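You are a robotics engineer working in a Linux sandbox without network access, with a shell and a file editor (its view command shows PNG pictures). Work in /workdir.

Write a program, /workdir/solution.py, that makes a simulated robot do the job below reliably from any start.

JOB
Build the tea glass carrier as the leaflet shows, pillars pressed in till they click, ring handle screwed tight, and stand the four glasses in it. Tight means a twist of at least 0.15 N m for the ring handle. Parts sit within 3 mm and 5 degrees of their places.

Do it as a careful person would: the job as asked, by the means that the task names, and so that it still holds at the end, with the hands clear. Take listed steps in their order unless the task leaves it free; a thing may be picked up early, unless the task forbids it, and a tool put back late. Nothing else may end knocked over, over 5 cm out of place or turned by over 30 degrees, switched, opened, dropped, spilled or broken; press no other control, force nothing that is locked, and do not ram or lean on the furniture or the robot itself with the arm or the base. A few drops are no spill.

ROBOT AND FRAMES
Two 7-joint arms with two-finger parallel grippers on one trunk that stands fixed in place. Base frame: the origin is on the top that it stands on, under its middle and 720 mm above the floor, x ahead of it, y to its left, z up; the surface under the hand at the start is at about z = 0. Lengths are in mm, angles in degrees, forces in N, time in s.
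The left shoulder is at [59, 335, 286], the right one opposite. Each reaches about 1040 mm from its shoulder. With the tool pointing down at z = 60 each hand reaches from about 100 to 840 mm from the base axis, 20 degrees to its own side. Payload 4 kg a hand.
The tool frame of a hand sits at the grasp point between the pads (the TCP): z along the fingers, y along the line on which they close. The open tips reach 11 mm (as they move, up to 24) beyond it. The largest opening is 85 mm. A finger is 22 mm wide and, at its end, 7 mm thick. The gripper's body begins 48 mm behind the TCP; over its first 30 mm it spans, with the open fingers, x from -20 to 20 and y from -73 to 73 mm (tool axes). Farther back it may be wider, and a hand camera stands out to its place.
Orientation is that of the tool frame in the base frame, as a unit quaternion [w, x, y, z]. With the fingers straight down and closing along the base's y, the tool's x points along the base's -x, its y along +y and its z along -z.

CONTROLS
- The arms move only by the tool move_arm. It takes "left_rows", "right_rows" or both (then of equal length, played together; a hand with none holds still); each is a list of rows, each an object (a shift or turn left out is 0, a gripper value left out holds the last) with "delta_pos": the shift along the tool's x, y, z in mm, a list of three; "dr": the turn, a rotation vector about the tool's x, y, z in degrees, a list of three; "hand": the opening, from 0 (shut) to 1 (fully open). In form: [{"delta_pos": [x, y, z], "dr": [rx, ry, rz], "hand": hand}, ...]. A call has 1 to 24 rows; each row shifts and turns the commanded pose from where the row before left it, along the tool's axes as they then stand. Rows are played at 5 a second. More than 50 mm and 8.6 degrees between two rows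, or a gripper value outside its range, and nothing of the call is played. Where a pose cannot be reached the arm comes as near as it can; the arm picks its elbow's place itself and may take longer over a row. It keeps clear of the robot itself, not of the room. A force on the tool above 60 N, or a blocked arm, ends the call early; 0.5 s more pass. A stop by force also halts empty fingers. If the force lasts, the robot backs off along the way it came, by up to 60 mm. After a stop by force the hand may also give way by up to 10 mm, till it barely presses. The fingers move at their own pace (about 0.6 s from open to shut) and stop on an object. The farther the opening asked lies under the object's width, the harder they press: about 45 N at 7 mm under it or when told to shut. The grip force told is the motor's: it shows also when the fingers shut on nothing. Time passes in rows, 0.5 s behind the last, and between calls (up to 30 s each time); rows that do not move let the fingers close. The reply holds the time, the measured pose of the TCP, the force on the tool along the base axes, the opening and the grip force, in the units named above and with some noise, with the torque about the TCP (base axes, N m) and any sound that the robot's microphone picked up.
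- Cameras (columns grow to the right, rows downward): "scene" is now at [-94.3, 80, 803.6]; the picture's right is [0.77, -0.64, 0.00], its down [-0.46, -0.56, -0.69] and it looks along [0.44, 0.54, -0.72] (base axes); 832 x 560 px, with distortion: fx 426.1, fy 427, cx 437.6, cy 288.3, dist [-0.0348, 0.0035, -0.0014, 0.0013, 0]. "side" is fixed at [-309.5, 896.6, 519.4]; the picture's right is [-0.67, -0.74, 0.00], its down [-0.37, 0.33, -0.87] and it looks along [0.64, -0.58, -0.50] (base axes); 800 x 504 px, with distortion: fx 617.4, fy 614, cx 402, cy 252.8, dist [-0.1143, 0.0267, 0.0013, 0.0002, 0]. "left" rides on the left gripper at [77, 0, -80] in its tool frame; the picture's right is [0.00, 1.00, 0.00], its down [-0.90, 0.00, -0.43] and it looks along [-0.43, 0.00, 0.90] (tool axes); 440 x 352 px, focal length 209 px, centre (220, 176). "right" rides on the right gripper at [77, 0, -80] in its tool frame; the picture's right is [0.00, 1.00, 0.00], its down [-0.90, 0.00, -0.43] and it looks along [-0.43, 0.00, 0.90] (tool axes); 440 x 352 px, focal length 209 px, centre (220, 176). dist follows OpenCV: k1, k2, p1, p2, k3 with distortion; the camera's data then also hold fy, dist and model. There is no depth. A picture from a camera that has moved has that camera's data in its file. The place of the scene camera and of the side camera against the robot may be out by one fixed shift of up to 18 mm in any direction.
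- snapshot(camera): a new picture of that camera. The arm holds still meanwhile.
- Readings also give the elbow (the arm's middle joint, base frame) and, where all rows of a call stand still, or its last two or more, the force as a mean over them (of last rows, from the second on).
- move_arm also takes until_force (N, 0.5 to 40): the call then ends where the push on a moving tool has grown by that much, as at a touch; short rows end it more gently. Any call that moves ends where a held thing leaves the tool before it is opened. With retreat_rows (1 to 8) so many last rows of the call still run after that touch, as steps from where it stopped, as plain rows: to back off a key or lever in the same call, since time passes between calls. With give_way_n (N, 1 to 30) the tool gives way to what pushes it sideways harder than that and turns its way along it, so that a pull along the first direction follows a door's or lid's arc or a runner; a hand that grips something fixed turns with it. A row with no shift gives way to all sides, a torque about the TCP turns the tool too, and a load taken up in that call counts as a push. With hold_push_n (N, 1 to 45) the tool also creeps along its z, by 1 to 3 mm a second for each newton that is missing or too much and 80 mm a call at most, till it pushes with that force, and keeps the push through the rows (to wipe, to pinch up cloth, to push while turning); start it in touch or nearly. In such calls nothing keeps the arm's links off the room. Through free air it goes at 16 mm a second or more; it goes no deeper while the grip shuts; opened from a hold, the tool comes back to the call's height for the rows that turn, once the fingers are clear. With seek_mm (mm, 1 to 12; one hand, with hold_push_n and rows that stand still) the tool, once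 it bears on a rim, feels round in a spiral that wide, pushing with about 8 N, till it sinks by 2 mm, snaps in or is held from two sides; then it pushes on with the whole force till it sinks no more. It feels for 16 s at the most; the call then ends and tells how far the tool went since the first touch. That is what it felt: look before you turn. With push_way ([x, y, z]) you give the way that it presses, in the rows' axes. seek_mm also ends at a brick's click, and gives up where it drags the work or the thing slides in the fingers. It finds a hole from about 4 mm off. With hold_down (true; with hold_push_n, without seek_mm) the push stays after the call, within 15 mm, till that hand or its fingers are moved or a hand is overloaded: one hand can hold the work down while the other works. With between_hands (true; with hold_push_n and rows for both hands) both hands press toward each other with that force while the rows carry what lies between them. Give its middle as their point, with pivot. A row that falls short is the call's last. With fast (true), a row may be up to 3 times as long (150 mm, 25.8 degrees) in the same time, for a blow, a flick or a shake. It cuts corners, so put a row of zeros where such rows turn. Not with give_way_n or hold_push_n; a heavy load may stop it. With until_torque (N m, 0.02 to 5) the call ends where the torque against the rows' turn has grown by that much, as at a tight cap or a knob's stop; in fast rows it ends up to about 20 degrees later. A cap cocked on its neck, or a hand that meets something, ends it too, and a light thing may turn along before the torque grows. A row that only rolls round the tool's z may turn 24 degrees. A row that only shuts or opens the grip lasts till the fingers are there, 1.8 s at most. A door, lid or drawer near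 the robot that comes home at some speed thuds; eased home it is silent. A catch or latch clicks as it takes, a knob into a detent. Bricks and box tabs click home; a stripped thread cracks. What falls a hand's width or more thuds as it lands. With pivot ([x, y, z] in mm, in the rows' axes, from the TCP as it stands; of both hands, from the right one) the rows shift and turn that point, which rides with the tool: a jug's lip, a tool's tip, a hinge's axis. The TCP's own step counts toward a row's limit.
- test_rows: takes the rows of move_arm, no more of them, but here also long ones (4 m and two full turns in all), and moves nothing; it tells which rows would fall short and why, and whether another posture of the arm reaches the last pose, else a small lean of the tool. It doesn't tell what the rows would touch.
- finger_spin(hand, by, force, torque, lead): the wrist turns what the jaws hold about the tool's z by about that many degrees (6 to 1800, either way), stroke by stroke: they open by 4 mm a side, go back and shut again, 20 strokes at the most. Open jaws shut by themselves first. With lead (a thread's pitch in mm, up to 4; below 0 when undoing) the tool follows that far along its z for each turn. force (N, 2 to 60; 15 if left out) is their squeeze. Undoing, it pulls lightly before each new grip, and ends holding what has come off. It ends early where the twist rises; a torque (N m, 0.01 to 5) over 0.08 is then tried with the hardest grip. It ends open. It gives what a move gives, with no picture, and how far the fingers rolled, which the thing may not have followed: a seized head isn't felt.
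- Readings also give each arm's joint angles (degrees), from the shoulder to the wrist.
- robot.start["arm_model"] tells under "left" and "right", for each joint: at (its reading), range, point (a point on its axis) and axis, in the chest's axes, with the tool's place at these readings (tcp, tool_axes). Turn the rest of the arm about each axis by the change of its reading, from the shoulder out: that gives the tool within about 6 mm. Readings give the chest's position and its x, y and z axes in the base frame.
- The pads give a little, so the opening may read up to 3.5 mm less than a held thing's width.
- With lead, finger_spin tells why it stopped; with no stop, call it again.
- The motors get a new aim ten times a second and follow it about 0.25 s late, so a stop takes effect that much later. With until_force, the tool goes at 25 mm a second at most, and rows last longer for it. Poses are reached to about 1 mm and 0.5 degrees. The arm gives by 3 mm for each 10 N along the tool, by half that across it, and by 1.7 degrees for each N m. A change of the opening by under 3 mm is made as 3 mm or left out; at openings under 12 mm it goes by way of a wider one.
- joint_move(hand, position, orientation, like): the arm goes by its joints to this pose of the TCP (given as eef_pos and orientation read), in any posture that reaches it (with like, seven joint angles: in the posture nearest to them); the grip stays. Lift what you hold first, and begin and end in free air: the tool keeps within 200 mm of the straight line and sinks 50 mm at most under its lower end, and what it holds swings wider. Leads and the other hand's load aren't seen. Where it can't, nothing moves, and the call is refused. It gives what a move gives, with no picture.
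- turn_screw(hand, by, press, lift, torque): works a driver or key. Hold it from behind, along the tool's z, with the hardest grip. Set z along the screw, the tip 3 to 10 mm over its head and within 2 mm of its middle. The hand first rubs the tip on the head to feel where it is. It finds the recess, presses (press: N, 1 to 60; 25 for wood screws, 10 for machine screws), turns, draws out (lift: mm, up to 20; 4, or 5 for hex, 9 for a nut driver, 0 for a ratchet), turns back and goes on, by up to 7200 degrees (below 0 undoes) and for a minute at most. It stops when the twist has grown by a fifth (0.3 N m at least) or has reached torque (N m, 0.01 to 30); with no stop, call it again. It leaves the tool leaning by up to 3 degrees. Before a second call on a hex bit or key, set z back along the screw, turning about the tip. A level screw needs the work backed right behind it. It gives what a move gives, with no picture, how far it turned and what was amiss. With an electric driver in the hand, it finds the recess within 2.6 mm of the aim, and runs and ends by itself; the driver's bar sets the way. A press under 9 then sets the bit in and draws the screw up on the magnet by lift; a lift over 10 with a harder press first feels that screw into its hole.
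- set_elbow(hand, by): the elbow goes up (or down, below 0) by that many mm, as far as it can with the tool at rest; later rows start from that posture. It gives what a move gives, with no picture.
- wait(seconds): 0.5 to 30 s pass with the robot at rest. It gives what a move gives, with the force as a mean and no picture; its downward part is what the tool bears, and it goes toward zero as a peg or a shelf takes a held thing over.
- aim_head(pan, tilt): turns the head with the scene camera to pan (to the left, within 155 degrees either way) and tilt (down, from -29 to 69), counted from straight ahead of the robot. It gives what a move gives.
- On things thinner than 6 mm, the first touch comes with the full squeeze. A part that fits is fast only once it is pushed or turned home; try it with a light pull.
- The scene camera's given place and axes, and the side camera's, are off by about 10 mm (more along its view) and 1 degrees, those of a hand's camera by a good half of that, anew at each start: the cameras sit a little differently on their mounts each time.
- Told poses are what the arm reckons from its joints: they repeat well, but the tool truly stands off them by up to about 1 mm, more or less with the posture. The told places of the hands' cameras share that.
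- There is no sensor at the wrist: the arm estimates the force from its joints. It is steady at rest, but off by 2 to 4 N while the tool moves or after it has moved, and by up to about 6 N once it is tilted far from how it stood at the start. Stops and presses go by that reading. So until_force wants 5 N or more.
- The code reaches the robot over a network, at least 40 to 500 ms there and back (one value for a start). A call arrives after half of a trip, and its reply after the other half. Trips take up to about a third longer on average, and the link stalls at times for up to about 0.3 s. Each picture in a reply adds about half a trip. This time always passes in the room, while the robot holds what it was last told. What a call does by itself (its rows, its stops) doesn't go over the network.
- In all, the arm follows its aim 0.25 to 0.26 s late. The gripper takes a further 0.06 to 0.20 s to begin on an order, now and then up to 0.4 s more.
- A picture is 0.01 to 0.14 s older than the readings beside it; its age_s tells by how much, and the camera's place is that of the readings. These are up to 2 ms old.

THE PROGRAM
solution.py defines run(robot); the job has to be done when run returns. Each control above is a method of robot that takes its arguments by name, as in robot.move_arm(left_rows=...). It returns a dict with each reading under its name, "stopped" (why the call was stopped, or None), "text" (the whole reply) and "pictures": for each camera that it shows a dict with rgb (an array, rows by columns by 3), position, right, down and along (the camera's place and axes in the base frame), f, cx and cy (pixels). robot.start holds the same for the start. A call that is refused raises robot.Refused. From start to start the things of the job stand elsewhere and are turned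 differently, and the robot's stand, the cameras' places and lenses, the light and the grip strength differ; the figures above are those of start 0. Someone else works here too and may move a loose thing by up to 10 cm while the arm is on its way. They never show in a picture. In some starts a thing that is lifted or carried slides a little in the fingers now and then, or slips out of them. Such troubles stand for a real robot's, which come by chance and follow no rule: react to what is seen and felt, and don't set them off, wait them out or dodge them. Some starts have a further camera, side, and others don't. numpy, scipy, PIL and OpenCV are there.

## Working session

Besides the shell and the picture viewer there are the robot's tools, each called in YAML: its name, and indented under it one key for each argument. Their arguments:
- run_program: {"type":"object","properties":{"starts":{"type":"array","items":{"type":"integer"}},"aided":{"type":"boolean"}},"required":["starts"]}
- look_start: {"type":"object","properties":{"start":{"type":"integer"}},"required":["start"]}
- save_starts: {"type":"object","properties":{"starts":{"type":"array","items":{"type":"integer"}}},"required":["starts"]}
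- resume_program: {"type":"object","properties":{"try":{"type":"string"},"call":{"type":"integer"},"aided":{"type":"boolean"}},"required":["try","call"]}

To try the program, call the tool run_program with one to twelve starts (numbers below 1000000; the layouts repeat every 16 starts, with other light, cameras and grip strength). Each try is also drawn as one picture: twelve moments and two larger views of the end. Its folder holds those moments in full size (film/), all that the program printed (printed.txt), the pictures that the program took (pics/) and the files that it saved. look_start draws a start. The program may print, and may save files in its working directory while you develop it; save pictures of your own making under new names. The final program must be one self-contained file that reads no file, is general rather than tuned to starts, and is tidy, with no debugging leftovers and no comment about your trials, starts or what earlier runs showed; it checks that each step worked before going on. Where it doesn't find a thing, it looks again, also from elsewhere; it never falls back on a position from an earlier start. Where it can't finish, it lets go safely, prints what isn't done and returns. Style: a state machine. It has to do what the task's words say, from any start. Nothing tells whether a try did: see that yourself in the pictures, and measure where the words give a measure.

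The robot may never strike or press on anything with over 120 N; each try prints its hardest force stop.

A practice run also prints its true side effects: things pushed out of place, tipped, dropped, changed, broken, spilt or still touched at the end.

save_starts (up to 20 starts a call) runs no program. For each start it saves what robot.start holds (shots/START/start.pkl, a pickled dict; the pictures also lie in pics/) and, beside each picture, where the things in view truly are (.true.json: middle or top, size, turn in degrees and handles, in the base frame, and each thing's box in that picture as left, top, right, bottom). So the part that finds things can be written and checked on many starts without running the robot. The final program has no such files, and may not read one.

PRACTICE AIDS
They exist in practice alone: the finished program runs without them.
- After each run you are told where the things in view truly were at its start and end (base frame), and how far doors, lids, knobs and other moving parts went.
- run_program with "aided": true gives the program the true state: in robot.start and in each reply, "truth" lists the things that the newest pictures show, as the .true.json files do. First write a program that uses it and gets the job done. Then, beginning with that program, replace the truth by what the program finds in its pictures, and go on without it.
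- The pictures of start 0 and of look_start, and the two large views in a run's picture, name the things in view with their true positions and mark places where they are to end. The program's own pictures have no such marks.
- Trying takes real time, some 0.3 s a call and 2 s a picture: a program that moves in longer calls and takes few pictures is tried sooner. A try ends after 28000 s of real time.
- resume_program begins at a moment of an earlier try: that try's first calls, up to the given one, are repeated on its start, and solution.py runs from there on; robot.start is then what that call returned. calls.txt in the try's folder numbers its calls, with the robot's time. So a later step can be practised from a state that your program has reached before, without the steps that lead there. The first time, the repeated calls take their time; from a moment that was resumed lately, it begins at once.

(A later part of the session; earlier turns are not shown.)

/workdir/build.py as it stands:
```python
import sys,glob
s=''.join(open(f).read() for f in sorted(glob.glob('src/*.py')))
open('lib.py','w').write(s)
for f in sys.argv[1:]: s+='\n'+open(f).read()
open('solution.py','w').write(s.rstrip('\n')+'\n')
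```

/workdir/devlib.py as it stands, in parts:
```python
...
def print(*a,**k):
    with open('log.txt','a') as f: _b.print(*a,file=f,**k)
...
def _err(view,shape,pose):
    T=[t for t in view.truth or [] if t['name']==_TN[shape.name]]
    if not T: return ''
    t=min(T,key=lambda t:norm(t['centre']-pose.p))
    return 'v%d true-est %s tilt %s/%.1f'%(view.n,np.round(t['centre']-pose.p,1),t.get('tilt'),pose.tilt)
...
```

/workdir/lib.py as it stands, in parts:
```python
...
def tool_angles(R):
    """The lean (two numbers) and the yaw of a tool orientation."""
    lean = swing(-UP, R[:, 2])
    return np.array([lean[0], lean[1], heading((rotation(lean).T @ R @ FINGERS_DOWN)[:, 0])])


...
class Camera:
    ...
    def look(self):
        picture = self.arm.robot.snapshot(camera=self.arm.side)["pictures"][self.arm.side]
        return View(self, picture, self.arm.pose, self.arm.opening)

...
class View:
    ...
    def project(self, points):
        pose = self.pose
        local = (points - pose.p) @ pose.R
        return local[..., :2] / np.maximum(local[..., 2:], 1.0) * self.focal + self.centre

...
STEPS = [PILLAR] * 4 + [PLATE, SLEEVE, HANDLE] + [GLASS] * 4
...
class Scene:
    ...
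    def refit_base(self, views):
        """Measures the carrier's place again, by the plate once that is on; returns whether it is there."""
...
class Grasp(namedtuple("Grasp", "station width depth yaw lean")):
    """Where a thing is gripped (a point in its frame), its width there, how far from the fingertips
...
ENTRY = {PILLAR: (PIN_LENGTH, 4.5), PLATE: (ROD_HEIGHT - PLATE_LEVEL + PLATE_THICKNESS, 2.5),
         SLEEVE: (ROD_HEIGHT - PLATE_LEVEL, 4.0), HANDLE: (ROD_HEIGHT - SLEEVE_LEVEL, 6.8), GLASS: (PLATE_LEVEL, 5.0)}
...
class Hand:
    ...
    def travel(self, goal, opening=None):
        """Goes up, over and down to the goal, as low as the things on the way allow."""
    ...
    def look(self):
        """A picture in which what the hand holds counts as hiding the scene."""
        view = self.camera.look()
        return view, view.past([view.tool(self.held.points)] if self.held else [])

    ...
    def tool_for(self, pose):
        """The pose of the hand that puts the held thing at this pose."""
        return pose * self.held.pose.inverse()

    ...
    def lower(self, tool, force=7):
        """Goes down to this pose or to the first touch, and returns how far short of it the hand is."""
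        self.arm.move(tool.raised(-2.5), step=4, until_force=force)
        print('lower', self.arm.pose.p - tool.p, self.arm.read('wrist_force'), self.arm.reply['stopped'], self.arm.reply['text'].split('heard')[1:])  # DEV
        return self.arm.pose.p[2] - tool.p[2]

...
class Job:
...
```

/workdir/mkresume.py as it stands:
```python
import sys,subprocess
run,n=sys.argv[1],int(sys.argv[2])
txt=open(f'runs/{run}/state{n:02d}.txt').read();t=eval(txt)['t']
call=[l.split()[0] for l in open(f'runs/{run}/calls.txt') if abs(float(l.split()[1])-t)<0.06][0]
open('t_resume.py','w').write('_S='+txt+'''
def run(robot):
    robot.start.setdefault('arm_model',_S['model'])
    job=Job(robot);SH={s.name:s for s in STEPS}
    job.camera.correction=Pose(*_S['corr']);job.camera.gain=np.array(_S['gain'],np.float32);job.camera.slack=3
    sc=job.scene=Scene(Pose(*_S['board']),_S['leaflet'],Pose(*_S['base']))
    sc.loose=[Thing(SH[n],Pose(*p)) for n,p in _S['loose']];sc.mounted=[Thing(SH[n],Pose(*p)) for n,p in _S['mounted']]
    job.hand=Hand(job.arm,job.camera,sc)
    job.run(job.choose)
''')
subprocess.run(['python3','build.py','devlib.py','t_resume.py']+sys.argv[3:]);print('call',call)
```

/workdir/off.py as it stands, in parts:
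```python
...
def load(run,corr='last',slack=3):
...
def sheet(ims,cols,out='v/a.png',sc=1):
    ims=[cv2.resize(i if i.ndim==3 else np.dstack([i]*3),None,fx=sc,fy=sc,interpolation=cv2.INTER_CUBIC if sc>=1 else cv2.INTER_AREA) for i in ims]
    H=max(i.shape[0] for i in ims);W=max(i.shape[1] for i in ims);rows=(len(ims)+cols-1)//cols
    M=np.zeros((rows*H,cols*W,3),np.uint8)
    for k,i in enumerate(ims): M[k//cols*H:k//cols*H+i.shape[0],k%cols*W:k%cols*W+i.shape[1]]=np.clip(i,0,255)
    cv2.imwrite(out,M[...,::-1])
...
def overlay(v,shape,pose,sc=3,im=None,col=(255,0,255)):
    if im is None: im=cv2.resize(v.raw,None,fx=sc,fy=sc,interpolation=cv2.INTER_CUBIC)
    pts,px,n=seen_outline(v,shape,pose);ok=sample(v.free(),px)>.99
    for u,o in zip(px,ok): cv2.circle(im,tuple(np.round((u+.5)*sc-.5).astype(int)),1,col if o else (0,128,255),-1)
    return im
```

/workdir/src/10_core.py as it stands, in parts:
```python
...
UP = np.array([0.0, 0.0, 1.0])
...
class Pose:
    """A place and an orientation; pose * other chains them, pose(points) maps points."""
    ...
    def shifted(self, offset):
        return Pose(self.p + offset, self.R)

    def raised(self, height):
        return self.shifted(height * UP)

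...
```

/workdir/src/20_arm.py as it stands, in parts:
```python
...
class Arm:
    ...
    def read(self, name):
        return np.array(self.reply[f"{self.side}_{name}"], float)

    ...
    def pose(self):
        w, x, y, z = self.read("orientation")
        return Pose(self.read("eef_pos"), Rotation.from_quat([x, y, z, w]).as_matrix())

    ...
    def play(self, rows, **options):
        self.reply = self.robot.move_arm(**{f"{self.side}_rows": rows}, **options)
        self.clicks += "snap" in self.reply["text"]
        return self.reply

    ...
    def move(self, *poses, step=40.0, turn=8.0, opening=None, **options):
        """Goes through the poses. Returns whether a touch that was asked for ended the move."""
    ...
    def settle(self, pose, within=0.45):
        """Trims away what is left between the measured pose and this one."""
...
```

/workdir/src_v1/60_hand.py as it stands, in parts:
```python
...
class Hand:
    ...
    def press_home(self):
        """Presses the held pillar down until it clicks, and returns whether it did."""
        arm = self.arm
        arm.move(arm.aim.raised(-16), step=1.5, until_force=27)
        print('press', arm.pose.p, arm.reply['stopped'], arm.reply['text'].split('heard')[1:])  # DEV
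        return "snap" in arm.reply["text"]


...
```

```bash
cd /workdir; cat > lg.sh <<'E'
#!/bin/sh
d=${1:-$(ls -d runs/* | tail -1)}
sed 's/stopped in row \([0-9]*\) (left hand): the force on the tool changed by as much as was asked[^[]*/TOUCH\1 /; s/Grasp(station=array//; s/stopped in row \([0-9]*\) (left hand): the torque grew.*/TORQUE\1/' $d/log.txt | grep -v '^== choose' | cut -c1-160
E
for s in 35 42 47; do echo "# $s"; ./lg.sh runs/015_start$s | sed -n '/== start_thread/,/== fetch/p' | grep -v '^== tighten'; done
```

```text
# 35
== start_thread 513.2
twist [429.5 171.2 157.9] [ 0.2 -3.2  3.2] [-0.37  0.03  0.04] 25.5 69 
base [430.22 169.02  77.05] -3.97 sup 0.95 n 121
twist [429.2 165.1 173.7] [-1.6 -5.6 17.6] [-0.24  0.23 -0.14] 6.8 69 
base [430.04 162.13  77.06] -5.22 sup 0.97 n 120
twist [430.2 158.8 173.4] [ 0.2 -4.  20.4] [-0.11  0.29  0.09] 6.8 68 
base [431.51 156.33  77.06] -5.57 sup 0.94 n 122
twist [431.1 152.7 172.4] [-0.4 -5.6 19. ] [-0.15  0.28 -0.01] 6.8 68 
base [431.76 150.19  77.06] -6.02 sup 0.92 n 119
twist [431.  148.  172.2] [-0.8 -4.3 17.4] [-0.31  0.23 -0.07] 6.8 67 
base [431.92 145.88  77.07] -6.36 sup 0.95 n 119
twist [430.9 142.1 171.5] [ 1.7 -6.7 17.9] [-0.17  0.55 -0.03] 6.8 67 
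base [431.87 139.02  77.07] -8.29 sup 0.94 n 119
twist [431.9 135.8 171. ] [ 0.  -7.8 18.5] [-0.28  0.07  0.07] 6.8 66 
base [432.82 133.15  77.08] -8.71 sup 0.95 n 118
twist [432.4 130.  171. ] [ 1.4 -5.  16.8] [-0.01  0.19  0.08] 6.8 65 
base [433.42 126.37  77.08] -9.08 sup 0.94 n 118
twist [431.1 126.7 170.3] [-0.7  0.2  0.1] [ 0.19  0.32 -0.13] 6.8 -69 TORQUE9
proof [431.  126.7 170.2] [-5.   3.9 21.3] [0.13 0.25 0.21] 7.1 -65
base [432.99 126.61  77.08] -8.44 sup 0.94 n 125
twist [431.9 126.6 170.5] [-0.9  0.8  0.6] [ 0.04  0.23 -0.52] 6.8 -64 TORQUE5
proof [431.9 126.5 170.4] [-4.9  2.6 22.4] [0.15 0.53 0.3 ] 7.1 -60
base [433.14 126.07  77.09] -5.41 sup 0.95 n 133
twist [432.6 126.8 170.3] [-1.8  0.2  0.2] [-0.01  0.19 -0.05] 6.8 -60 TORQUE5
proof [432.6 126.7 170.2] [-5.5  2.3 20.9] [0.27 0.27 0.43] 7.1 -57
base [433.35 125.47  77.09] -1.25 sup 0.98 n 132
twist [432.1 126.3 170.1] [-1.7  0.7 -0.1] [ 0.16  0.32 -0.13] 6.8 -58 TORQUE5
proof [432.1 126.1 170. ] [-6.1  5.8 22.2] [0.01 0.29 0.64] 7.1 -55
== check 696.5
base [432.91 124.72  77.09] 3.47 sup 1.00 n 149
seated? ring handle 1 [-0.41  0.69 -0.22] tilt 0.2 score 0.68
== fetch 699.0
# 42
== start_thread 460.2
twist [427.4 221.6 158.1] [-0.6 -3.3  5.1] [-0.21  0.06 -0.13] 25.6 72 
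base [427.31 221.99  77.1 ] -3.49 sup 0.83 n 125
twist [427.  217.6 173.4] [ 1.8 -4.9 22.5] [-0.45  0.08 -0.17] 6.9 72 
base [426.68 216.91  77.1 ] -5.13 sup 0.83 n 115
twist [425.9 213.9 173.1] [-0.6 -4.4 20.7] [-0.32  0.21  0.03] 6.9 72 
base [425.51 213.33  77.1 ] -5.42 sup 0.83 n 126
twist [424.3 208.4 172.5] [-0.4 -5.4 19.7] [-0.19  0.02 -0.04] 6.9 72 
base [423.44 207.22  77.1 ] -6.05 sup 0.83 n 120
twist [422.1 204.5 171.7] [-1.1 -3.5 19.3] [-0.54 -0.09 -0.04] 6.9 72 
base [421.72 204.81  77.11] -6.68 sup 0.87 n 124
twist [421.4 200.2 171.2] [-1.3 -6.7 19.8] [-0.44 -0.01 -0.06] 6.9 72 
base [421.07 199.77  77.11] -7.21 sup 0.82 n 121
twist [420.9 195.5 170.8] [-2.2 -5.5 19.4] [-0.43 -0.01 -0.1 ] 6.9 72 
base [420.75 194.61  77.11] -7.63 sup 0.80 n 119
twist [420.5 190.4 169.8] [-0.5 -4.8 19. ] [-0.39 -0.09  0.12] 6.9 71 
base [420.19 190.38  77.11] -8.63 sup 0.78 n 122
twist [419.9 190.1 170. ] [-0.4  0.8  2. ] [ 0.06  0.02 -0.17] 6.9 -77 TORQUE7
proof [419.9 190.  169.9] [-4.   4.1 20.7] [-0.16  0.34  0.39] 7.1 -73
base [419.81 190.72  77.12] -8.19 sup 0.91 n 133
twist [419.4 190.5 170.1] [-2.1  1.9  2.1] [ 0.02  0.03 -0.16] 6.9 -60 TORQUE6
proof [419.4 190.4 170. ] [-6.   4.2 22.2] [-0.21  0.21  0.76] 7.1 -57
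== check 624.7
base [419.73 191.01  77.12] -4.88 sup 1.00 n 153
seated? ring handle 1 [ 0.19  0.16 -0.37] tilt 0.3 score 0.67
== fetch 627.8
# 47
== start_thread 464.5
twist [427.2 220.6 158.2] [-2.5 -6.7  6.6] [-0.19 -0.51  0.06] 25.6 72 
base [426.95 220.21  77.12] -6.49 sup 0.88 n 128
twist [426.6 216.3 174. ] [-1.1 -5.5 17.7] [-0.51 -0.28 -0.15] 6.7 72 
base [426.91 214.97  77.13] -8.92 sup 0.82 n 125
twist [427.  210.2 173.6] [-0.5 -7.7 18.3] [-0.28 -0.49  0.1 ] 6.7 72 
base [426.88 208.56  77.13] -9.19 sup 0.90 n 125
twist [425.8 204.3 172.9] [ 0.3 -8.6 20. ] [-0.54 -0.14  0.04] 6.7 72 
base [425.85 203.71  77.13] -9.94 sup 0.87 n 127
twist [426.2 204.2 172.5] [-0.4  5.2 19.7] [-0.59 -0.36 -0.08] 6.7 70 
base [425.8  203.41  77.14] -9.97 sup 0.85 n 130
twist [425.2 200.3 171.7] [-2.7 -5.5 18. ] [-0.37 -0.44  0.02] 6.7 72 
base [424.86 199.95  77.14] -10.47 sup 0.83 n 127
twist [424.1 196.4 170.8] [ 1.4 -4.8 19.5] [-0.39  0.09  0.11] 6.7 71 
base [423.82 195.21  77.15] -11.00 sup 0.87 n 124
twist [423.1 191.5 170.2] [-2.7 -7.5 19.8] [-0.19 -0.6   0.1 ] 6.7 71 
base [422.65 190.    77.16] -12.12 sup 0.87 n 126
twist [422.1 190.3 170.3] [-1.6  0.7 -0.4] [-0.11 -0.34 -0.1 ] 6.7 -67 TORQUE8
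proof [422.2 190.2 170.2] [-7.4  2.1 21.4] [ 0.07 -0.04  0.5 ] 7.0 -63
== check 620.5
base [422.04 190.32  77.16] -11.03 sup 1.00 n 153
seated? ring handle 1 [ 0.64 -0.11 -0.7 ] tilt 0.2 score 0.68
== fetch 623.5
```

```bash
cd /workdir && cat > jj.py <<'E'
import pickle,glob,sys,numpy as np
from lib import *
np.set_printoptions(precision=0,suppress=True,linewidth=200)
r,a,b=sys.argv[1],float(sys.argv[2]),float(sys.argv[3])
for f in sorted(glob.glob(f'runs/{r}/view*.pkl')):
    d=pickle.load(open(f,'rb'));j=d['joints']
    if a<=d['t']<=b: print(f[-7:-4],d['t'],d['tool'][0],tool_angles(d['tool'][1]),j,'elbow z %.0f'%(286+420.8*np.cos(np.radians(j[1]))))
E
python3 jj.py 015_start42 450 630; python3 jj.py 015_start32 480 700; ./lg.sh runs/015_start32 | sed -n '/== start_thread/,/== fetch/p' | grep twist;  awk '$2>460 && $2<510' runs/015_start42/calls.txt | cut -c1-120; python3 -c "
import pickle;s=pickle.load(open('shots/0/start.pkl','rb'));print(s['arm_model']['left']['range'])"
```

```text
063 451.6 [429. 224. 208.] [ -0.   0. -75.] [  -7.   19.  -29.  106. -169.  -58.   48.] elbow z 683
064 453.7 [428. 225. 170.] [ -0.   0. -75.] [  -6.   23.  -28.  109. -166.  -51.   46.] elbow z 674
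065 473.4 [430. 226. 174.] [  0.  -0. -89.] [ -24.   31.  -58.  108. -149.  -58.   42.] elbow z 646
066 493.4 [428. 226. 164.] [  1.   0. -89.] [ -22.   32.  -56.  109. -148.  -57.   41.] elbow z 645
067 510.5 [427. 217. 174.] [ -0.   0. -90.] [ -24.   32.  -59.  108. -148.  -58.   41.] elbow z 643
068 529.1 [427. 215. 173.] [ -0.   0. -90.] [ -23.   32.  -59.  108. -148.  -58.   41.] elbow z 642
069 547.0 [424. 208. 172.] [  0.  -0. -91.] [ -22.   32.  -58.  109. -148.  -58.   40.] elbow z 644
070 564.9 [422. 206. 171.] [  0.  -0. -91.] [ -22.   32.  -59.  109. -147.  -58.   40.] elbow z 643
071 583.0 [422. 200. 171.] [ -0.  -0. -92.] [ -21.   32.  -59.  109. -148.  -58.   40.] elbow z 642
072 599.8 [422. 194. 170.] [  0.  -0. -93.] [ -19.   32.  -58.  108. -147.  -58.   39.] elbow z 641
073 613.5 [420. 190. 170.] [  -0.   -1. -129.] [ -24.   38.  -69.  109. -140.  -62.   68.] elbow z 619
074 627.8 [408. 183. 277.] [   0.    0. -150.] [ -29.   34.  -83.   98. -146.  -80.   91.] elbow z 635
064 482.4 [382. 270. 138.] [-0. -0. 71.] [-23.  23. -42. 122.  23.  43.  75.] elbow z 673
065 508.4 [429. 425. 209.] [ -0.   0. -45.] [ -11.   16.    5.  107.   -2.   57. -118.] elbow z 690
066 510.6 [429. 425. 172.] [ -0.   0. -45.] [ -11.   19.    5.  110.   -2.   50. -118.] elbow z 683
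067 530.8 [430. 426. 174.] [ -0.   0. -75.] [ 38.  44.  87. 112. -47.  72. -39.] elbow z 589
068 549.3 [431. 426. 173.] [ -0.   0. -76.] [ 22.  24.  50. 111. -22.  55. -65.] elbow z 669
069 567.5 [430. 426. 172.] [  0.  -0. -76.] [ 38.  52.  95. 112. -53.  80. -32.] elbow z 546
070 586.3 [430. 426. 172.] [ -0.  -0. -77.] [ 38.  53.  96. 112. -54.  82. -30.] elbow z 537
071 607.7 [431. 425. 173.] [ -0.   0. -77.] [ 22.  25.  50. 111. -24.  55. -64.] elbow z 668
072 625.8 [431. 426. 170.] [ -0.   0. -76.] [ 38.  54.  96. 112. -54.  82. -31.] elbow z 536
073 647.6 [431. 425. 170.] [  0.  -0. -76.] [ 21.  24.  48. 112. -22.  54. -65.] elbow z 669
074 668.4 [432. 425. 170.] [ -0.  -0. -80.] [ 32.  32.  69. 112. -36.  60. -48.] elbow z 641
075 685.4 [412. 388. 270.] [  13.   -7. -120.] [ 71.   9.  80. 113.   3.  56. -54.] elbow z 701
076 688.5 [385. 539. 155.] [ 15.  -0. -90.] [ 24.  28.  63. 120. -20.  39. -41.] elbow z 656
077 694.1 [386. 582. 165.] [ -8.  -5. -60.] [ -8.  33.  56. 106. -40.  66. -40.] elbow z 639
twist [429.1 425.4 158.9] [-1.8  1.3  6.7] [0.06 0.13 0.13] 25.6 89 
twist [429.4 425.6 174.3] [-2.  -0.9 20.9] [ 0.03  0.34 -0.01] 6.7 90 
twist [429.7 426.4 173.5] [-7.1  1.4 22.3] [-0.1   0.25  0.06] 6.7 90 
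twist [430.3 425.3 172.8] [-6.5 -2.3 18.8] [-0.03  0.23  0.04] 6.7 90 
twist [430.2 426.1 172.3] [-3.   0.4 20.7] [0.26 0.18 0.01] 6.7 90 
twist [430.6 425.8 171.1] [-5.8 -1.  21.4] [0.21 0.42 0.1 ] 6.7 90 
twist [431.1 426.3 170.4] [-5.3 -1.3 21.6] [0.24 0.39 0.11] 6.7 90 
twist [431.4 426.4 170.4] [-6.1  2.2 20.6] [0.04 0.33 0.34] 7.2 89 
twist [431.6 425.2 170.2] [-1.4 -1.3  1. ] [ 0.02  0.05 -0.19] 6.7 -71 TORQUE6
337 460.2 s move_arm
338 466.7 s move_arm
339 468.4 s move_arm
340 470.0 s move_arm
341 473.4 s move_arm
342 473.6 s snapshot
343 474.9 s move_arm
344 476.0 s move_arm
345 477.1 s move_arm
346 478.9 s move_arm
347 487.0 s move_arm
348 488.9 s move_arm
349 490.0 s move_arm
350 493.4 s move_arm
351 493.6 s snapshot
352 494.8 s move_arm
353 496.3 s move_arm
354 502.6 s move_arm
355 504.5 s move_arm
356 506.4 s move_arm
[[-175.0, 175.0], [-126.0, 126.0], [-175.0, 175.0], [2.0, 145.0], [-175.0, 175.0], [-117.0, 117.0], [-175.0, 175.0]]
```

```bash
cd /workdir && for s in 32 35 42 47; do echo "# $s"; python3 jj.py 015_start$s 0 3000 | awk '{print}' > /tmp/j.txt; python3 - <<'E'
import re
L=open('/tmp/j.txt').read().splitlines();prev=None;n=0
for i,l in enumerate(L):
    j=[float(x) for x in re.findall(r'\[([^\]]*)\]',l)[2].split()]
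    bad=j[5]<0 or abs(j[4])>110 or abs(j[2])>130
    if bad!=prev and i and n<5: print(L[i-1]);print(l);print();n+=1
    prev=bad
E
done
```

```text
# 32
334 2153.1 [182. 212. 235.] [ 32.  16. -30.] [ 73.  15.  23. 117.   3.  84. 160.] elbow z 692
335 2167.3 [294. 751. 252.] [-25.  -3. 150.] [ 90. -48. 135.  60.  14. 100.  81.] elbow z 567

337 2174.2 [429. 734. 252.] [-20. -15. 180.] [100. -46. 140.  62.   3.  85.  48.] elbow z 578
338 2177.0 [369. 654. 250.] [  0. -30. 180.] [ 70. -20. 126. 112. -15.  41.  70.] elbow z 683

# 35
069 453.1 [418.  -1. 108.] [ -4.  40. 179.] [ 34.  60.  12.  60. -30.  98. -18.] elbow z 497
070 473.1 [455.  -5.  69.] [  -0.  -64. -180.] [ 80.  57.  13. 123. -71. -54.  -3.] elbow z 518

# 42
058 393.6 [414.  58. 107.] [ 10.  39. 166.] [ 34.  59.   8.  61. -15. 100. -11.] elbow z 501
059 417.5 [355.  71. 125.] [  0. -59. 180.] [106.  46.  32. 143. -76. -38. -10.] elbow z 579

# 47
051 361.9 [430.  37. 109.] [ -3. -25. 120.] [ 55.  28.   8. 120.  44.  18. -29.] elbow z 656
052 365.1 [417.  54.  94.] [-20. -30. 180.] [ 62.  31.  29. 140.  23. -26. -65.] elbow z 646

052 365.1 [417.  54.  94.] [-20. -30. 180.] [ 62.  31.  29. 140.  23. -26. -65.] elbow z 646
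053 369.9 [488.  -4.  95.] [-10.  -1. -81.] [  30.   40.   -5.   91.   -7.   42. -128.] elbow z 607

058 411.9 [442.  49. 108.] [ -3.  40. 178.] [ 19.  61. -12.  59. -10.  96. -25.] elbow z 492
059 427.7 [362.  69.  69.] [ -0. -63. 180.] [ 92.  58.  10. 140. -74. -58. -22.] elbow z 508
```

```bash
cd /workdir && for s in 32 42; do echo "# $s"; ./lg.sh runs/015_start$s | sed -n '1,/refit plate/p' | grep -E "^(held|  +v|base|lower|press|Setb|gripped|calib|seated)" | cut -c1-140 | awk '/^gripped/{p=1} /^seated/{print;p=0} p' | sed 's/held pillar/h/; s/  */ /g'; done
```

```text
# 32
seated? pillar 5 [ 1.83 -0.43 1.15] tilt 1.4 score 0.00
seated? pillar 5 [-1.32 1.16 1.98] tilt 1.4 score 0.00
seated? pillar 5 [-2.07 0.16 2.77] tilt 0.6 score 0.00
seated? pillar 5 [-1.06 -1.48 2.32] tilt 1.6 score 0.02
gripped 14.1 37.1 [ 0.2 -0.5 -0.1] [-0.13 -0.56 0.31]
h [-2.67 0. 26.04] [-0.26 0.01 -0.09 0. -0.09 0. ] 0.76 [-0.99 0.06 -0.14 -0.03 1.1 -0. ] 0.84 n 25 14.1
 v19 true-est [ 0.4 0.3 -0.1] tilt 0/0.2 moved 0.3
base [429.03 424.93 29.03] -0.12 sup 1.00 n 152
h [-2.93 0.01 25.95] [ 0. 0.01 0. -0.01 0.02 -0. ] 0.64 [-0.8 0.14 0.39 -0.02 1.36 -0. ] 0.56 n 25 14.1
 v20 true-est [-0.7 0.2 0.6] tilt 0/0.4 moved 0.0
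base [428.93 424.91 29.02] -0.12 sup 0.99 n 289
lower [ 0.35 -0.05 1.02] [ 0. -0.3 0.6] TOUCH4 []
press [429.8 490.7 74.6] [-2.1 -1.2 15.9] None [': snap']
base [429.02 424.96 29.02] -0.17 sup 1.00 n 132
seated? pillar 1 [ 0.09 -0.08 -0.23] tilt 0.2 score 0.72
gripped 14.1 37.1 [0.7 0.2 0.8] [ 0.18 0.08 -0.19]
h [-1.92 -0. 25.66] [-0.09 0.02 0. -0. -0.17 -0. ] 0.68 [-0.12 -0.01 0.47 0.02 -1.38 0. ] 0.68 n 25 14.1
 v24 true-est [-0.1 0.5 -0.2] tilt 0/0.3 moved 0.2
base [429.26 425.05 29.02] -0.18 sup 0.95 n 132
h [-2. 0.02 25.66] [-0.06 -0.04 -0.02 0.05 -0.05 0.01] 0.68 [-0.61 0.13 0.17 0.02 -0.73 0. ] 0.76 n 25 14.1
 v25 true-est [0.2 0.5 0.4] tilt 0/0.4 moved 0.1
base [429.17 425.16 29.01] -0.17 sup 0.94 n 251
lower [ 0.33 -0.3 0.99] [ 0.1 -1.3 1. ] TOUCH4 []
press [495.2 427.1 74.8] [-3.7 -1.8 14.9] None []
press [494.8 426.7 74.1] [-7. -3. 28.1] None [': snap']
base [429.21 425.03 29.01] -0.13 sup 0.98 n 132
seated? pillar 1 [-0.05 -0.12 -0.22] tilt 0.4 score 0.67
gripped 14.1 36.7 [ 1.3 -0.3 0.1] [-0.14 -0.08 0.54]
h [ 4.42 -0. 25.73] [ 0.5 0.06 0.23 0.01 -0.01 -0. ] 0.82 [ 0.21 0.05 1.19 -0.04 -0.03 0.02] 0.91 n 45 14.1
 v29 true-est [ 1.4 -1.1 0. ] tilt 0/0.3 moved 0.6
base [429.11 425.12 29.01] -0.11 sup 0.96 n 102
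h [ 4.93 0.06 25.96] [ 0.42 0.05 0.21 0.03 -0.03 -0.01] 0.71 [ 0.05 0.09 1.34 0.06 0.7 -0.02] 0.76 n 42 14.1
 v30 true-est [ 1.6 -0.7 0.2] tilt 0/0.2 moved 0.5
base [429.13 424.98 29.01] -0.14 sup 0.95 n 171
lower [ 0.09 -0.03 6.77] [ 1.4 -0.1 -0.5] TOUCH4 []
Setback: the pillar does not go in.
h [ 5.35 0.11 26.17] [ 0.11 -0.01 0.04 -0.01 0.03 0. ] 0.76 [-0.32 -0.05 0.66 -0.04 0.55 0.01] 0.77 n 43 14.1
 v31 true-est [ 0.8 -0.7 1. ] tilt 0/0.4 moved 0.1
base [429.3 424.69 29. ] 0.09 sup 0.95 n 104
h [ 5.46 0.1 26.21] [-0. 0.04 0.07 0.02 -0.12 -0.01] 0.84 [-0.61 0.03 0.96 -0.02 0. 0.01] 0.91 n 45 14.1
 v32 true-est [ 1.3 -1. 0.8] tilt 0/0.2 moved 0.1
base [429.21 424.79 29. ] 0.05 sup 0.97 n 101
h [ 5.45 0.14 26.28] [ 0.04 -0.02 0.05 -0.01 -0.05 0. ] 0.82 [-0.27 0.04 0.51 0.06 0.03 -0.02] 0.82 n 44 14.1
 v33 true-est [ 1.3 -0.2 0.8] tilt 0/0.2 moved 0.1
base [429.25 424.82 29. ] 0.07 sup 0.96 n 171
lower [-0.33 0.34 0.37] [0.2 0.7 0.5] TOUCH4 []
press [432.1 359.3 74.4] [-4. 0.8 17.6] None [': snap']
base [429.5 424.76 29. ] 0.20 sup 0.92 n 117
seated? pillar 1 [-0.22 0.28 0.29] tilt 0.7 score 0.68
gripped 14.1 37.7 [1.3 1.1 1.6] [ 0.33 0.17 -0.76]
h [ 3.75 0. 24.6 ] [-0.11 0.01 -0.08 -0.03 0.08 0.01] 0.64 [-0.68 0.07 0.06 -0. 1.81 0. ] 0.80 n 44 14.1
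 v37 true-est [-0.5 0.9 -0.6] tilt 0/2.1 moved 1.6
base [429.76 424.74 28.99] 0.13 sup 0.97 n 105
h [ 3.07 0.07 24.66] [ 0.03 0.01 0.03 -0.01 -0.03 0.01] 0.56 [-0.33 0.14 1.92 0.09 -1.53 -0.03] 0.78 n 45 14.1
 v38 true-est [-0.9 2.1 1.2] tilt 2/1.2 moved 2.5
base [429.79 424.7 28.99] 0.13 sup 0.94 n 182
h [ 2.74 0.21 26.58] [-0.05 0.03 -0.03 0.04 0.03 -0.02] 0.80 [-0.78 0.07 0.82 0.09 1.02 -0.03] 0.82 n 45 14.1
 v39 true-est [-1.8 1.6 1.3] tilt 0/0.1 moved 0.1
base [429.89 424.7 28.98] 0.10 sup 0.94 n 259
lower [ 0.76 -0.92 5.78] [-1.2 -0.6 -0.2] TOUCH4 []
Setback: the pillar does not go in.
h [ 2.69 0.24 26.56] [ 0. 0.05 0.02 0.02 -0.01 -0.01] 0.77 [-0.49 0.05 -1.03 0.03 2.74 -0.01] 0.87 n 45 14.1
 v40 true-est [-1.2 1.3 1.4] tilt 0/0.1 moved 0.1
base [429.79 424.98 28.98] -0.09 sup 0.96 n 106
h [ 2.69 0.28 26.57] [ 0.02 -0.07 -0.01 0.01 0.05 -0. ] 0.75 [-0.68 -0.1 -0.36 0.03 2.9 -0.01] 0.73 n 45 14.1
 v41 true-est [-2.1 1.4 1.1] tilt 0/0.2 moved 0.1
base [429.86 424.97 28.98] -0.12 sup 0.96 n 104
h [ 2.72 0.21 26.56] [-0.36 0.04 -0.17 -0.02 0.02 0.01] 0.75 [-0.98 0.11 0.36 -0.01 0.67 0.01] 0.84 n 45 14.1
 v42 true-est [-1.7 2.2 1.1] tilt 0/0.2 moved 0.4
base [429.84 424.91 28.97] -0.11 sup 0.93 n 177
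lower [-0.75 0.08 7.96] [ 0.1 -0.5 1.7] TOUCH3 []
Setback: the pillar does not go in.
h [ 2.35 0.25 26.39] [ 0.2 -0.08 0.05 0.03 0.06 -0.01] 0.67 [ 0.3 -0.1 -1.48 0.13 2.18 -0.05] 0.82 n 44 14.1
 v43 true-est [-0.8 1. 0. ] tilt 0/2.6 moved 2.4
base [429.75 424.73 28.97] -0.05 sup 0.96 n 106
h [ 2.65 0.16 24.91] [ 0.18 0.16 0.08 0. 0. -0. ] 0.75 [ 0.19 0.22 0.18 -0.01 0. 0. ] 0.77 n 44 14.1
 v44 true-est [-1.3 1.2 0.4] tilt 3/0.1 moved 0.3
base [429.85 424.84 28.97] -0.10 sup 0.97 n 103
h [ 2.83 0.31 24.99] [-0.12 -0.05 0.01 0.04 -0.1 -0.02] 0.61 [-0.34 -0.17 1.14 0.03 -1.75 -0.01] 0.82 n 44 14.1
 v45 true-est [-1.8 2. 0.3] tilt 3/1.8 moved 1.9
base [429.89 424.78 28.97] -0.11 sup 0.95 n 183
h [ 2.49 0.14 26.13] [-0.05 -0.03 0. 0. -0.03 -0. ] 0.77 [-0.36 -0.06 0.39 -0.02 0.1 0.01] 0.80 n 44 14.1
 v46 true-est [-1.6 2.2 0.7] tilt 1/0.2 moved 0.1
base [429.87 424.78 28.96] -0.09 sup 0.94 n 259
lower [ 0.28 -0.69 0.54] [-0.1 -2. 0.6] TOUCH4 []
press [362.9 429.8 72.9] [-0.8 -5.7 18. ] None [': snap']
base [428.99 425.61 28.96] -0.30 sup 0.92 n 111
seated? pillar 1 [ 0.18 -0.07 -0.02] tilt 0.4 score 0.71
# 42
seated? pillar 5 [ 1.74 -0.67 1.58] tilt 1.1 score 0.00
seated? pillar 5 [-0.76 1.12 2.81] tilt 1.3 score 0.00
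seated? pillar 5 [-1.95 -0.1 2.47] tilt 0.4 score 0.00
seated? pillar 5 [-1.27 -1.17 1.84] tilt 1.3 score -0.00
gripped 14.0 40.8 [1.1 1. 1.7] [-0.38 0.17 -0. ]
h [-0.2 0. 26. ] [ 0.19 -0.09 0.13 0.05 -0.16 0. ] 0.70 [-0.03 -0.15 0.43 0.14 -0.32 0. ] 0.71 n 38 14.0
 v19 true-est [-1.1 -0.9 -0.1] tilt 0/0.1 moved 0.3
base [430.64 225.15 29.03] -0.52 sup 1.00 n 89
h [-0.01 -0.09 26.12] [-0.1 -0.09 -0.06 0.04 0.1 0. ] 0.65 [-0.61 -0.22 0.68 0.13 0.94 0. ] 0.70 n 37 14.0
 v20 true-est [-1.1 -0.3 -0. ] tilt 0/0.0 moved 0.2
base [430.66 225.16 29.03] -0.52 sup 1.00 n 159
lower [-0.13 -0.2 7.32] [-0.3 1.9 1.4] TOUCH4 []
Setback: the pillar does not go in.
h [-0.11 -0.19 26.06] [ 0.14 -0.07 0.11 0.05 -0.18 0. ] 0.76 [-0.12 -0.17 0.55 0.15 -0.39 0. ] 0.83 n 36 14.0
 v21 true-est [-0.8 -1. -0.3] tilt 0/0.2 moved 0.3
base [430.51 224.91 29.04] -0.47 sup 1.00 n 92
h [ 0.03 -0.26 26.17] [-0.15 0. -0.02 0.05 -0.12 0. ] 0.76 [-0.56 0. 0.44 0.12 -0.09 0. ] 0.82 n 38 14.0
 v22 true-est [-1.2 -0.3 0.2] tilt 0/0.3 moved 0.2
base [430.6 225.01 29.04] -0.46 sup 1.00 n 91
h [-0.12 -0.26 26.15] [-0.12 -0.09 -0.07 0.06 0.06 0. ] 0.71 [-0.43 -0.1 0.37 0.17 0.39 0. ] 0.78 n 36 14.0
 v23 true-est [-1. -1. 0.3] tilt 0/0.2 moved 0.2
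base [430.66 225.02 29.04] -0.47 sup 1.00 n 163
lower [-0.21 0.12 1.3 ] [0.7 0.7 1.1] TOUCH4 []
press [430.2 161.3 74.7] [-2.7 2.8 14. ] None [': snap']
base [430.45 224.77 29.04] -0.38 sup 1.00 n 139
seated? pillar 1 [-0. -0.43 -0.49] tilt 0.3 score 0.71
gripped 14.0 40.9 [0.5 0.8 1.3] [ 0.19 -0.29 -0. ]
h [-0.18 0. 26. ] [ 0.44 -0.1 0.19 0.03 -0.02 0. ] 0.79 [ 0.45 -0.05 0.78 0.13 0.33 0. ] 0.84 n 37 14.0
 v27 true-est [-0.6 -0.7 0.3] tilt 0/0.2 moved 0.5
base [429.62 224.22 29.04] -0.31 sup 1.00 n 72
h [ 0.25 -0.1 26.19] [-0.11 -0.17 -0.09 0.02 0.12 0. ] 0.62 [ 0.21 -0.16 -0.12 0.04 1.01 -0. ] 0.68 n 37 14.0
 v28 true-est [-0.7 -0.6 0.6] tilt 0/0.1 moved 0.3
base [429.94 224.18 29.04] -0.26 sup 0.99 n 133
lower [-0.42 -0.08 1.06] [0.5 0.7 1.6] TOUCH4 []
press [365.8 225. 74.6] [-0.7 3.2 16.7] None [': snap']
base [429.47 224.41 29.04] -0.31 sup 0.99 n 126
seated? pillar 1 [0.7 0.96 0.09] tilt 0.2 score 0.73
gripped 14.0 40.8 [ 0.1 -0.1 0.6] [-0.17 0.11 -0.5 ]
h [-0.27 0. 25.5 ] [ 0.06 -0.1 0.02 -0.03 0.01 -0. ] 0.59 [ 1.01 -0.04 -0.21 -0.16 1.97 0. ] 0.76 n 33 14.0
 v32 true-est [-0.1 -0.4 0.1] tilt 0/2.1 moved 2.0
base [429.85 225.21 29.04] -0.29 sup 0.98 n 132
h [ 0.74 -0.04 25.29] [-0.27 0.01 -0.08 0. -0.1 -0. ] 0.12 [-0.87 -0.37 -1.53 -0.07 -0.45 0. ] 0.81 n 37 14.0
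 v33 true-est [-0.4 0.2 -2.4] tilt 2/0.3 moved 1.9
base [429.96 225.17 29.05] -0.30 sup 0.96 n 243
h [-0.13 -0.41 23.76] [ 0.04 -0.18 -0.02 0.03 0.08 -0. ] 0.51 [ 0.51 -0.46 -0.83 -0.04 0.67 0. ] 0.82 n 34 14.0
 v34 true-est [-0.5 0.2 -2.5] tilt 2/0.6 moved 1.3
base [429.95 225.21 29.06] -0.30 sup 0.94 n 354
h [ 0.38 -0.87 22.93] [ 0.27 -0.02 0.12 -0. -0.02 0. ] 0.86 [ 0.77 -0.14 -0.23 -0.09 -0.4 0. ] 0.85 n 34 14.0
 v35 true-est [-0.5 0.5 -2.6] tilt 2/0.2 moved 0.3
base [429.95 225.15 29.08] -0.29 sup 0.94 n 465
lower [ 0.34 0.69 11.08] [-0.8 -0.2 1.1] TOUCH3 []
Setback: the pillar does not go in.
h [ 0.64 -0.89 23.05] [-0.19 -0.05 -0.06 0.02 -0.07 -0. ] 0.47 [-0.34 0.18 1.23 -0.04 -3.58 0. ] 0.88 n 34 14.0
 v36 true-est [-0.4 0.4 -1.5] tilt 2/3.7 moved 2.6
base [430. 225.03 29.08] -0.27 sup 0.94 n 126
h [ 0.3 -0.71 24.28] [-0. 0.04 -0.04 0.01 0.15 0. ] 0.76 [ 0.62 0.3 0.2 -0.16 2.26 -0. ] 0.74 n 34 14.0
 v37 true-est [-1.3 0.7 -1.4] tilt 1/0.2 moved 0.1
base [429.82 225.06 29.08] -0.30 sup 0.98 n 132
h [ 0.3 -0.68 24.24] [-0.05 -0.07 -0.02 0.04 0.01 0. ] 0.83 [ 0.08 -0.14 -0.19 0.1 0.05 0. ] 0.89 n 35 14.0
 v38 true-est [-1.2 0.8 -1.2] tilt 1/0.1 moved 0.1
base [429.95 225.11 29.08] -0.30 sup 0.98 n 245
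lower [-0.39 -0.36 2.33] [-0.3 -0.2 0.1] TOUCH4 []
press [494. 225.3 74.7] [-2.7 1.3 13.7] None []
press [493.7 225.6 73.4] [-4.8 2.6 23.9] None [': snap']
base [429.52 225.35 29.08] -0.27 sup 1.00 n 122
seated? pillar 1 [ 0.29 -0.71 -0.08] tilt 0.5 score 0.73
gripped 14.0 40.9 [0.7 0.9 0.7] [ 0.09 -0.27 -0. ]
h [ 0.2 -0. 25.99] [ 0.1 0.09 0.01 -0.01 0.1 0. ] 0.85 [ 0.11 0.15 0.1 -0.02 0.42 0. ] 0.91 n 34 14.0
 v42 true-est [ 0.7 0.2 -0.1] tilt 0/0.4 moved 0.2
base [428.72 224.66 29.08] -0.35 sup 1.00 n 68
h [ 0.3 0.09 26.01] [ 0.25 -0.02 0.05 0.01 0.18 -0. ] 0.88 [ 0.34 -0.03 0.3 0.02 1.21 -0. ] 1.00 n 34 14.0
 v43 true-est [0. 0.5 0.7] tilt 0/1.0 moved 1.0
base [428.6 224.72 29.08] -0.38 sup 1.00 n 116
lower [0.22 0.34 1.05] [-1. 0.4 2.3] TOUCH4 []
press [428.9 288.5 74.7] [-5.3 0.8 17. ] None [': snap']
base [429. 225.18 29.07] -0.39 sup 1.00 n 106
seated? pillar 1 [-0.16 0.4 -0.38] tilt 0.4 score 0.73
```

```bash
cd /workdir && python3 build.py devlib.py && cat > o8.py <<'E'
from off import *
import sys
def held_of(run,i):
    d=pickle.load(open(f'runs/{run}/view{i:03d}.pkl','rb'));n,p,R=d['held'];return {s.name:s for s in STEPS}[n],Pose(p,R)
if __name__=='__main__':
  ims=[]
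  for run,first,idx in (('015_start32',37,(37,38,41)),('015_start42',32,(32,33,36)),('015_start42',19,(19,20))):
    cam,V=load(run);sh,h=held_of(run,first)
    for i in idx:
        im=overlay(V[i],sh,V[i].tool*h,sc=5);c=(V[i].project((V[i].tool*h).p)*5).astype(int)
        ims.append(im[c[1]-200:c[1]+280,c[0]-170:c[0]+170])
  sheet(ims,4)
E
python3 o8.py
```

```text
(no output)
```

View /workdir/v/a.png

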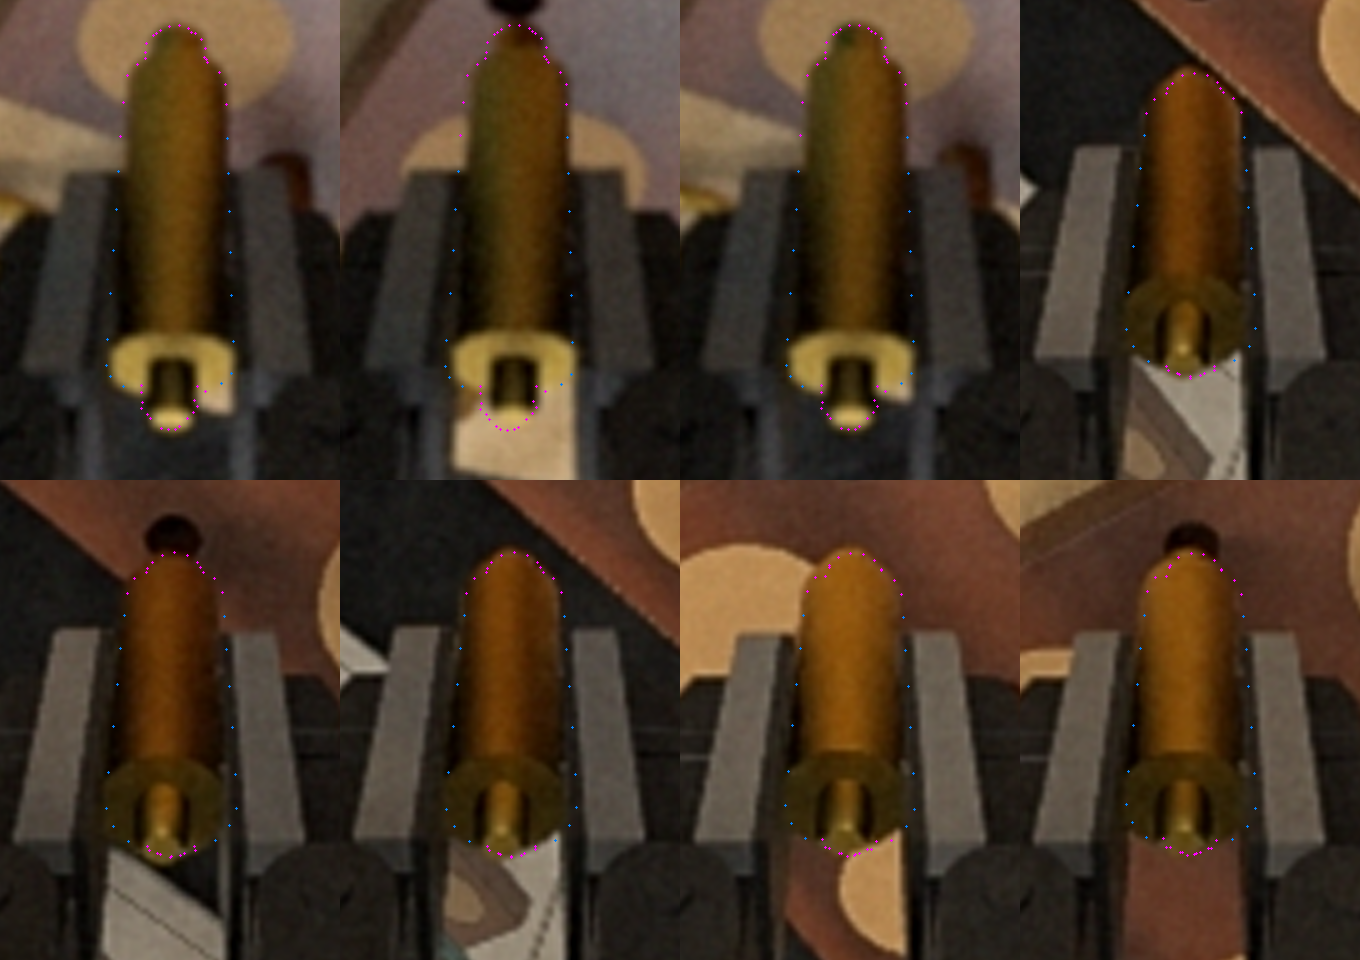

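```bash
cd /workdir && cat > t_x.py <<'E'
OFFS=[(1.2,0),(0,-1.7),(-2.2,0),(0,2.8)]
def _ins(self,seat):
    shape,arm,scene=self.held.shape,self.arm,self.scene;entry,slack=ENTRY[shape]
    off=np.r_[OFFS[len(scene.mounted)],0]
    def tool(h,o=off): return self.tool_for(scene.base*seat).raised(h).shifted(o)
    self.travel(tool(entry+45));views=[self.look()[1]];arm.move(tool(entry+8));views.append(self.look()[1]);scene.refit_base(views)
    for o in (off,off*.75,off*.5):
        arm.settle(tool(entry+4,o),.3);print('OFF',o)
        s=self.lower(tool(0,o))
        for f in (10,16,22):
            if s<3: break
            arm.play([{}]*4,hold_push_n=f,push_way=(arm.pose.R.T@-UP).tolist());s=arm.pose.p[2]-tool(0).p[2]
            print(' push',f,arm.pose.p-tool(0,o).p,arm.read('wrist_force'),arm.reply['text'].split('heard')[1:])
        v=self.camera.look();print(_err(v,shape,v.tool*self.held.pose),[t['centre'] for t in v.truth if t['name']=='carrier base'])
        if s<3: break
        arm.aim=arm.pose;arm.move(arm.aim.raised(16));arm.aim=arm.pose;scene.refit_base([self.look()[1]])
    arm.aim=arm.pose
Hand.insert=_ins
_c2=Job.choose
def _c3(self): return None if len(self.scene.mounted)==4 or self.setbacks else _c2(self)
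Job.choose=_c3
E
python3 mkresume.py 015_start42 0 t_x.py
```

```text
call 49
```

resume_program:
  try: "015_start42"
  call: 49
  aided: true

```text
start 42: the program ran to its end; ended at 242 s after 147 calls; force stops 0; side effects: none; picture: runs/016_start42/film.png
truly, at the start (base frame, mm): teal hole plate middle [249.0, 225.0, 22.0], turned -90.0 degrees; red sleeve middle [500.0, 86.0, 34.0], turned -162.0 degrees; tea glass middle [125.0, 426.0, 23.0], turned 79.0 degrees; tea glass middle [299.0, 380.0, 52.0], turned -90.0 degrees; tea glass middle [403.0, 367.0, 52.0], turned -70.0 degrees; tea glass middle [480.0, 350.0, 52.0], turned 83.0 degrees; brass pillar middle [217.0, 107.0, 41.0], turned -90.0 degrees; brass pillar middle [217.0, 52.0, 41.0], turned -90.0 degrees; brass pillar middle [272.0, 107.0, 41.0], turned -90.0 degrees; brass pillar middle [272.0, 52.0, 41.0], turned -90.0 degrees; ring handle middle [401.0, 61.0, 18.0], turned 77.0 degrees; mug middle [383.0, 575.0, 124.0], turned -128.0 degrees; mug middle [314.0, 582.0, 124.0], turned -114.0 degrees; tea cup middle [473.0, 581.0, 116.0], turned -97.0 degrees; tea cup middle [547.0, 573.0, 116.0], turned -92.0 degrees; serving tray middle [450.0, 650.0, 100.0], turned -90.0 degrees
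truly, at the end (base frame, mm): teal hole plate middle [249.0, 225.0, 22.0], turned -90.0 degrees; red sleeve middle [500.0, 86.0, 34.0], turned -162.0 degrees; tea glass middle [125.0, 426.0, 23.0], turned 79.0 degrees; tea glass middle [299.0, 380.0, 52.0], turned -90.0 degrees; tea glass middle [403.0, 367.0, 52.0], turned -70.0 degrees; tea glass middle [480.0, 350.0, 52.0], turned 83.0 degrees; brass pillar middle [366.0, 223.0, 49.0], turned -90.0 degrees; brass pillar middle [494.0, 225.0, 49.0], turned -59.0 degrees; brass pillar middle [431.0, 160.0, 49.0], turned -75.0 degrees; brass pillar middle [429.0, 288.0, 49.0], turned -29.0 degrees; ring handle middle [402.0, 61.0, 18.0], turned 77.0 degrees; carrier base middle [430.0, 224.0, 73.0], turned -89.0 degrees; pale parts board middle [342.0, 225.0, 11.0], turned -90.0 degrees; glass carrier leaflet middle [662.0, 220.0, 133.0], turned -90.0 degrees; mug middle [383.0, 575.0, 124.0], turned -128.0 degrees; tea cup middle [473.0, 581.0, 116.0], turned -97.0 degrees
```

```bash
cd /workdir; ./lg.sh | grep -E "^(OFF|lower| push|v[0-9]|press|Setb|base|plan)"
```

```text
plan MOUNT ([ 0.,  0., 12.]), width=14, depth=10.5, yaw=45, lean=0)
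base [430.73 225.24  29.03] -0.47 sup 1.00 n 158
OFF [1.2 0.  0. ]
lower [-0.52  0.53  7.67] [-0.1  0.1  0.6] TOUCH3 []
 push 10 [0.48 0.53 1.37] [-1.   1.  -0.4] []
v4 true-est [-0.9 -0.8  0.1] tilt 0/0.1 [[430.0, 225.0, 73.0]]
press [432.  161.6  74.7] [-4.3  3.  16. ] None []
press [431.6 161.4  72.6] [-6.8  4.8 24.2] None [': snap']
base [431.51 225.07  29.03] 0.14 sup 1.00 n 141
plan MOUNT ([ 0.,  0., 12.]), width=14, depth=10.5, yaw=45, lean=0)
base [431.18 224.35  29.03] 0.17 sup 1.00 n 121
OFF [ 0.  -1.7  0. ]
lower [0.38 0.5  7.58] [0.3 0.8 1.9] TOUCH4 []
 push 10 [ 0.08 -0.1   2.08] [-0.8  3.8  1.5] []
v10 true-est [-1.3 -0.6 -0.6] tilt 1/0.6 [[430.0, 224.0, 73.0]]
press [366.8 222.9  73.7] [-3.8  4.4 17.7] None [': snap']
base [431.13 223.61  29.03] 0.79 sup 0.94 n 127
plan MOUNT ([ 0.,  0., 12.]), width=14, depth=10.5, yaw=15, lean=0)
base [431.21 224.61  29.04] 0.78 sup 0.95 n 243
OFF [-2.2  0.   0. ]
lower [ 1.21 -0.36  1.27] [0.8 1.3 1.4] TOUCH4 []
v16 true-est [-0.3 -0.2  0.2] tilt 0/0.2 [[430.0, 224.0, 73.0]]
press [494.6 225.1  75.3] [-1.7  2.7 14.7] None []
press [494.9 225.4  74.2] [-3.9  4.6 24.6] None [': snap']
base [430.65 224.47  29.04] 0.73 sup 1.00 n 122
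plan MOUNT ([ 0.,  0., 12.]), width=14, depth=10.5, yaw=0, lean=0)
base [430.48 223.84  29.04] 0.77 sup 1.00 n 218
OFF [0.  2.8 0. ]
lower [-0.73  0.41  8.65] [0.7 0.9 1. ] TOUCH3 []
 push 10 [-0.63  0.31  8.65] [-1.   1.2 10.3] []
 push 16 [-0.33  0.21  8.65] [-2.2  1.2 14.9] []
 push 22 [-0.03  0.11  8.75] [-3.5  1.3 21.8] []
v22 true-est [-0.6 -1.  -0.3] tilt 1/0.6 [[430.0, 224.0, 73.0]]
base [430.59 223.89  29.04] 0.75 sup 1.00 n 103
OFF [0.  2.1 0. ]
lower [-0.17 -0.74  1.04] [-1.2  0.   1.1] TOUCH4 []
v24 true-est [-0.6 -1.2  0.4] tilt 0/0.0 [[430.0, 224.0, 73.0]]
press [429.3 288.7  73.8] [-3.3 -1.2 14.6] None [': snap']
base [430.51 224.43  29.04] 0.71 sup 1.00 n 102
```

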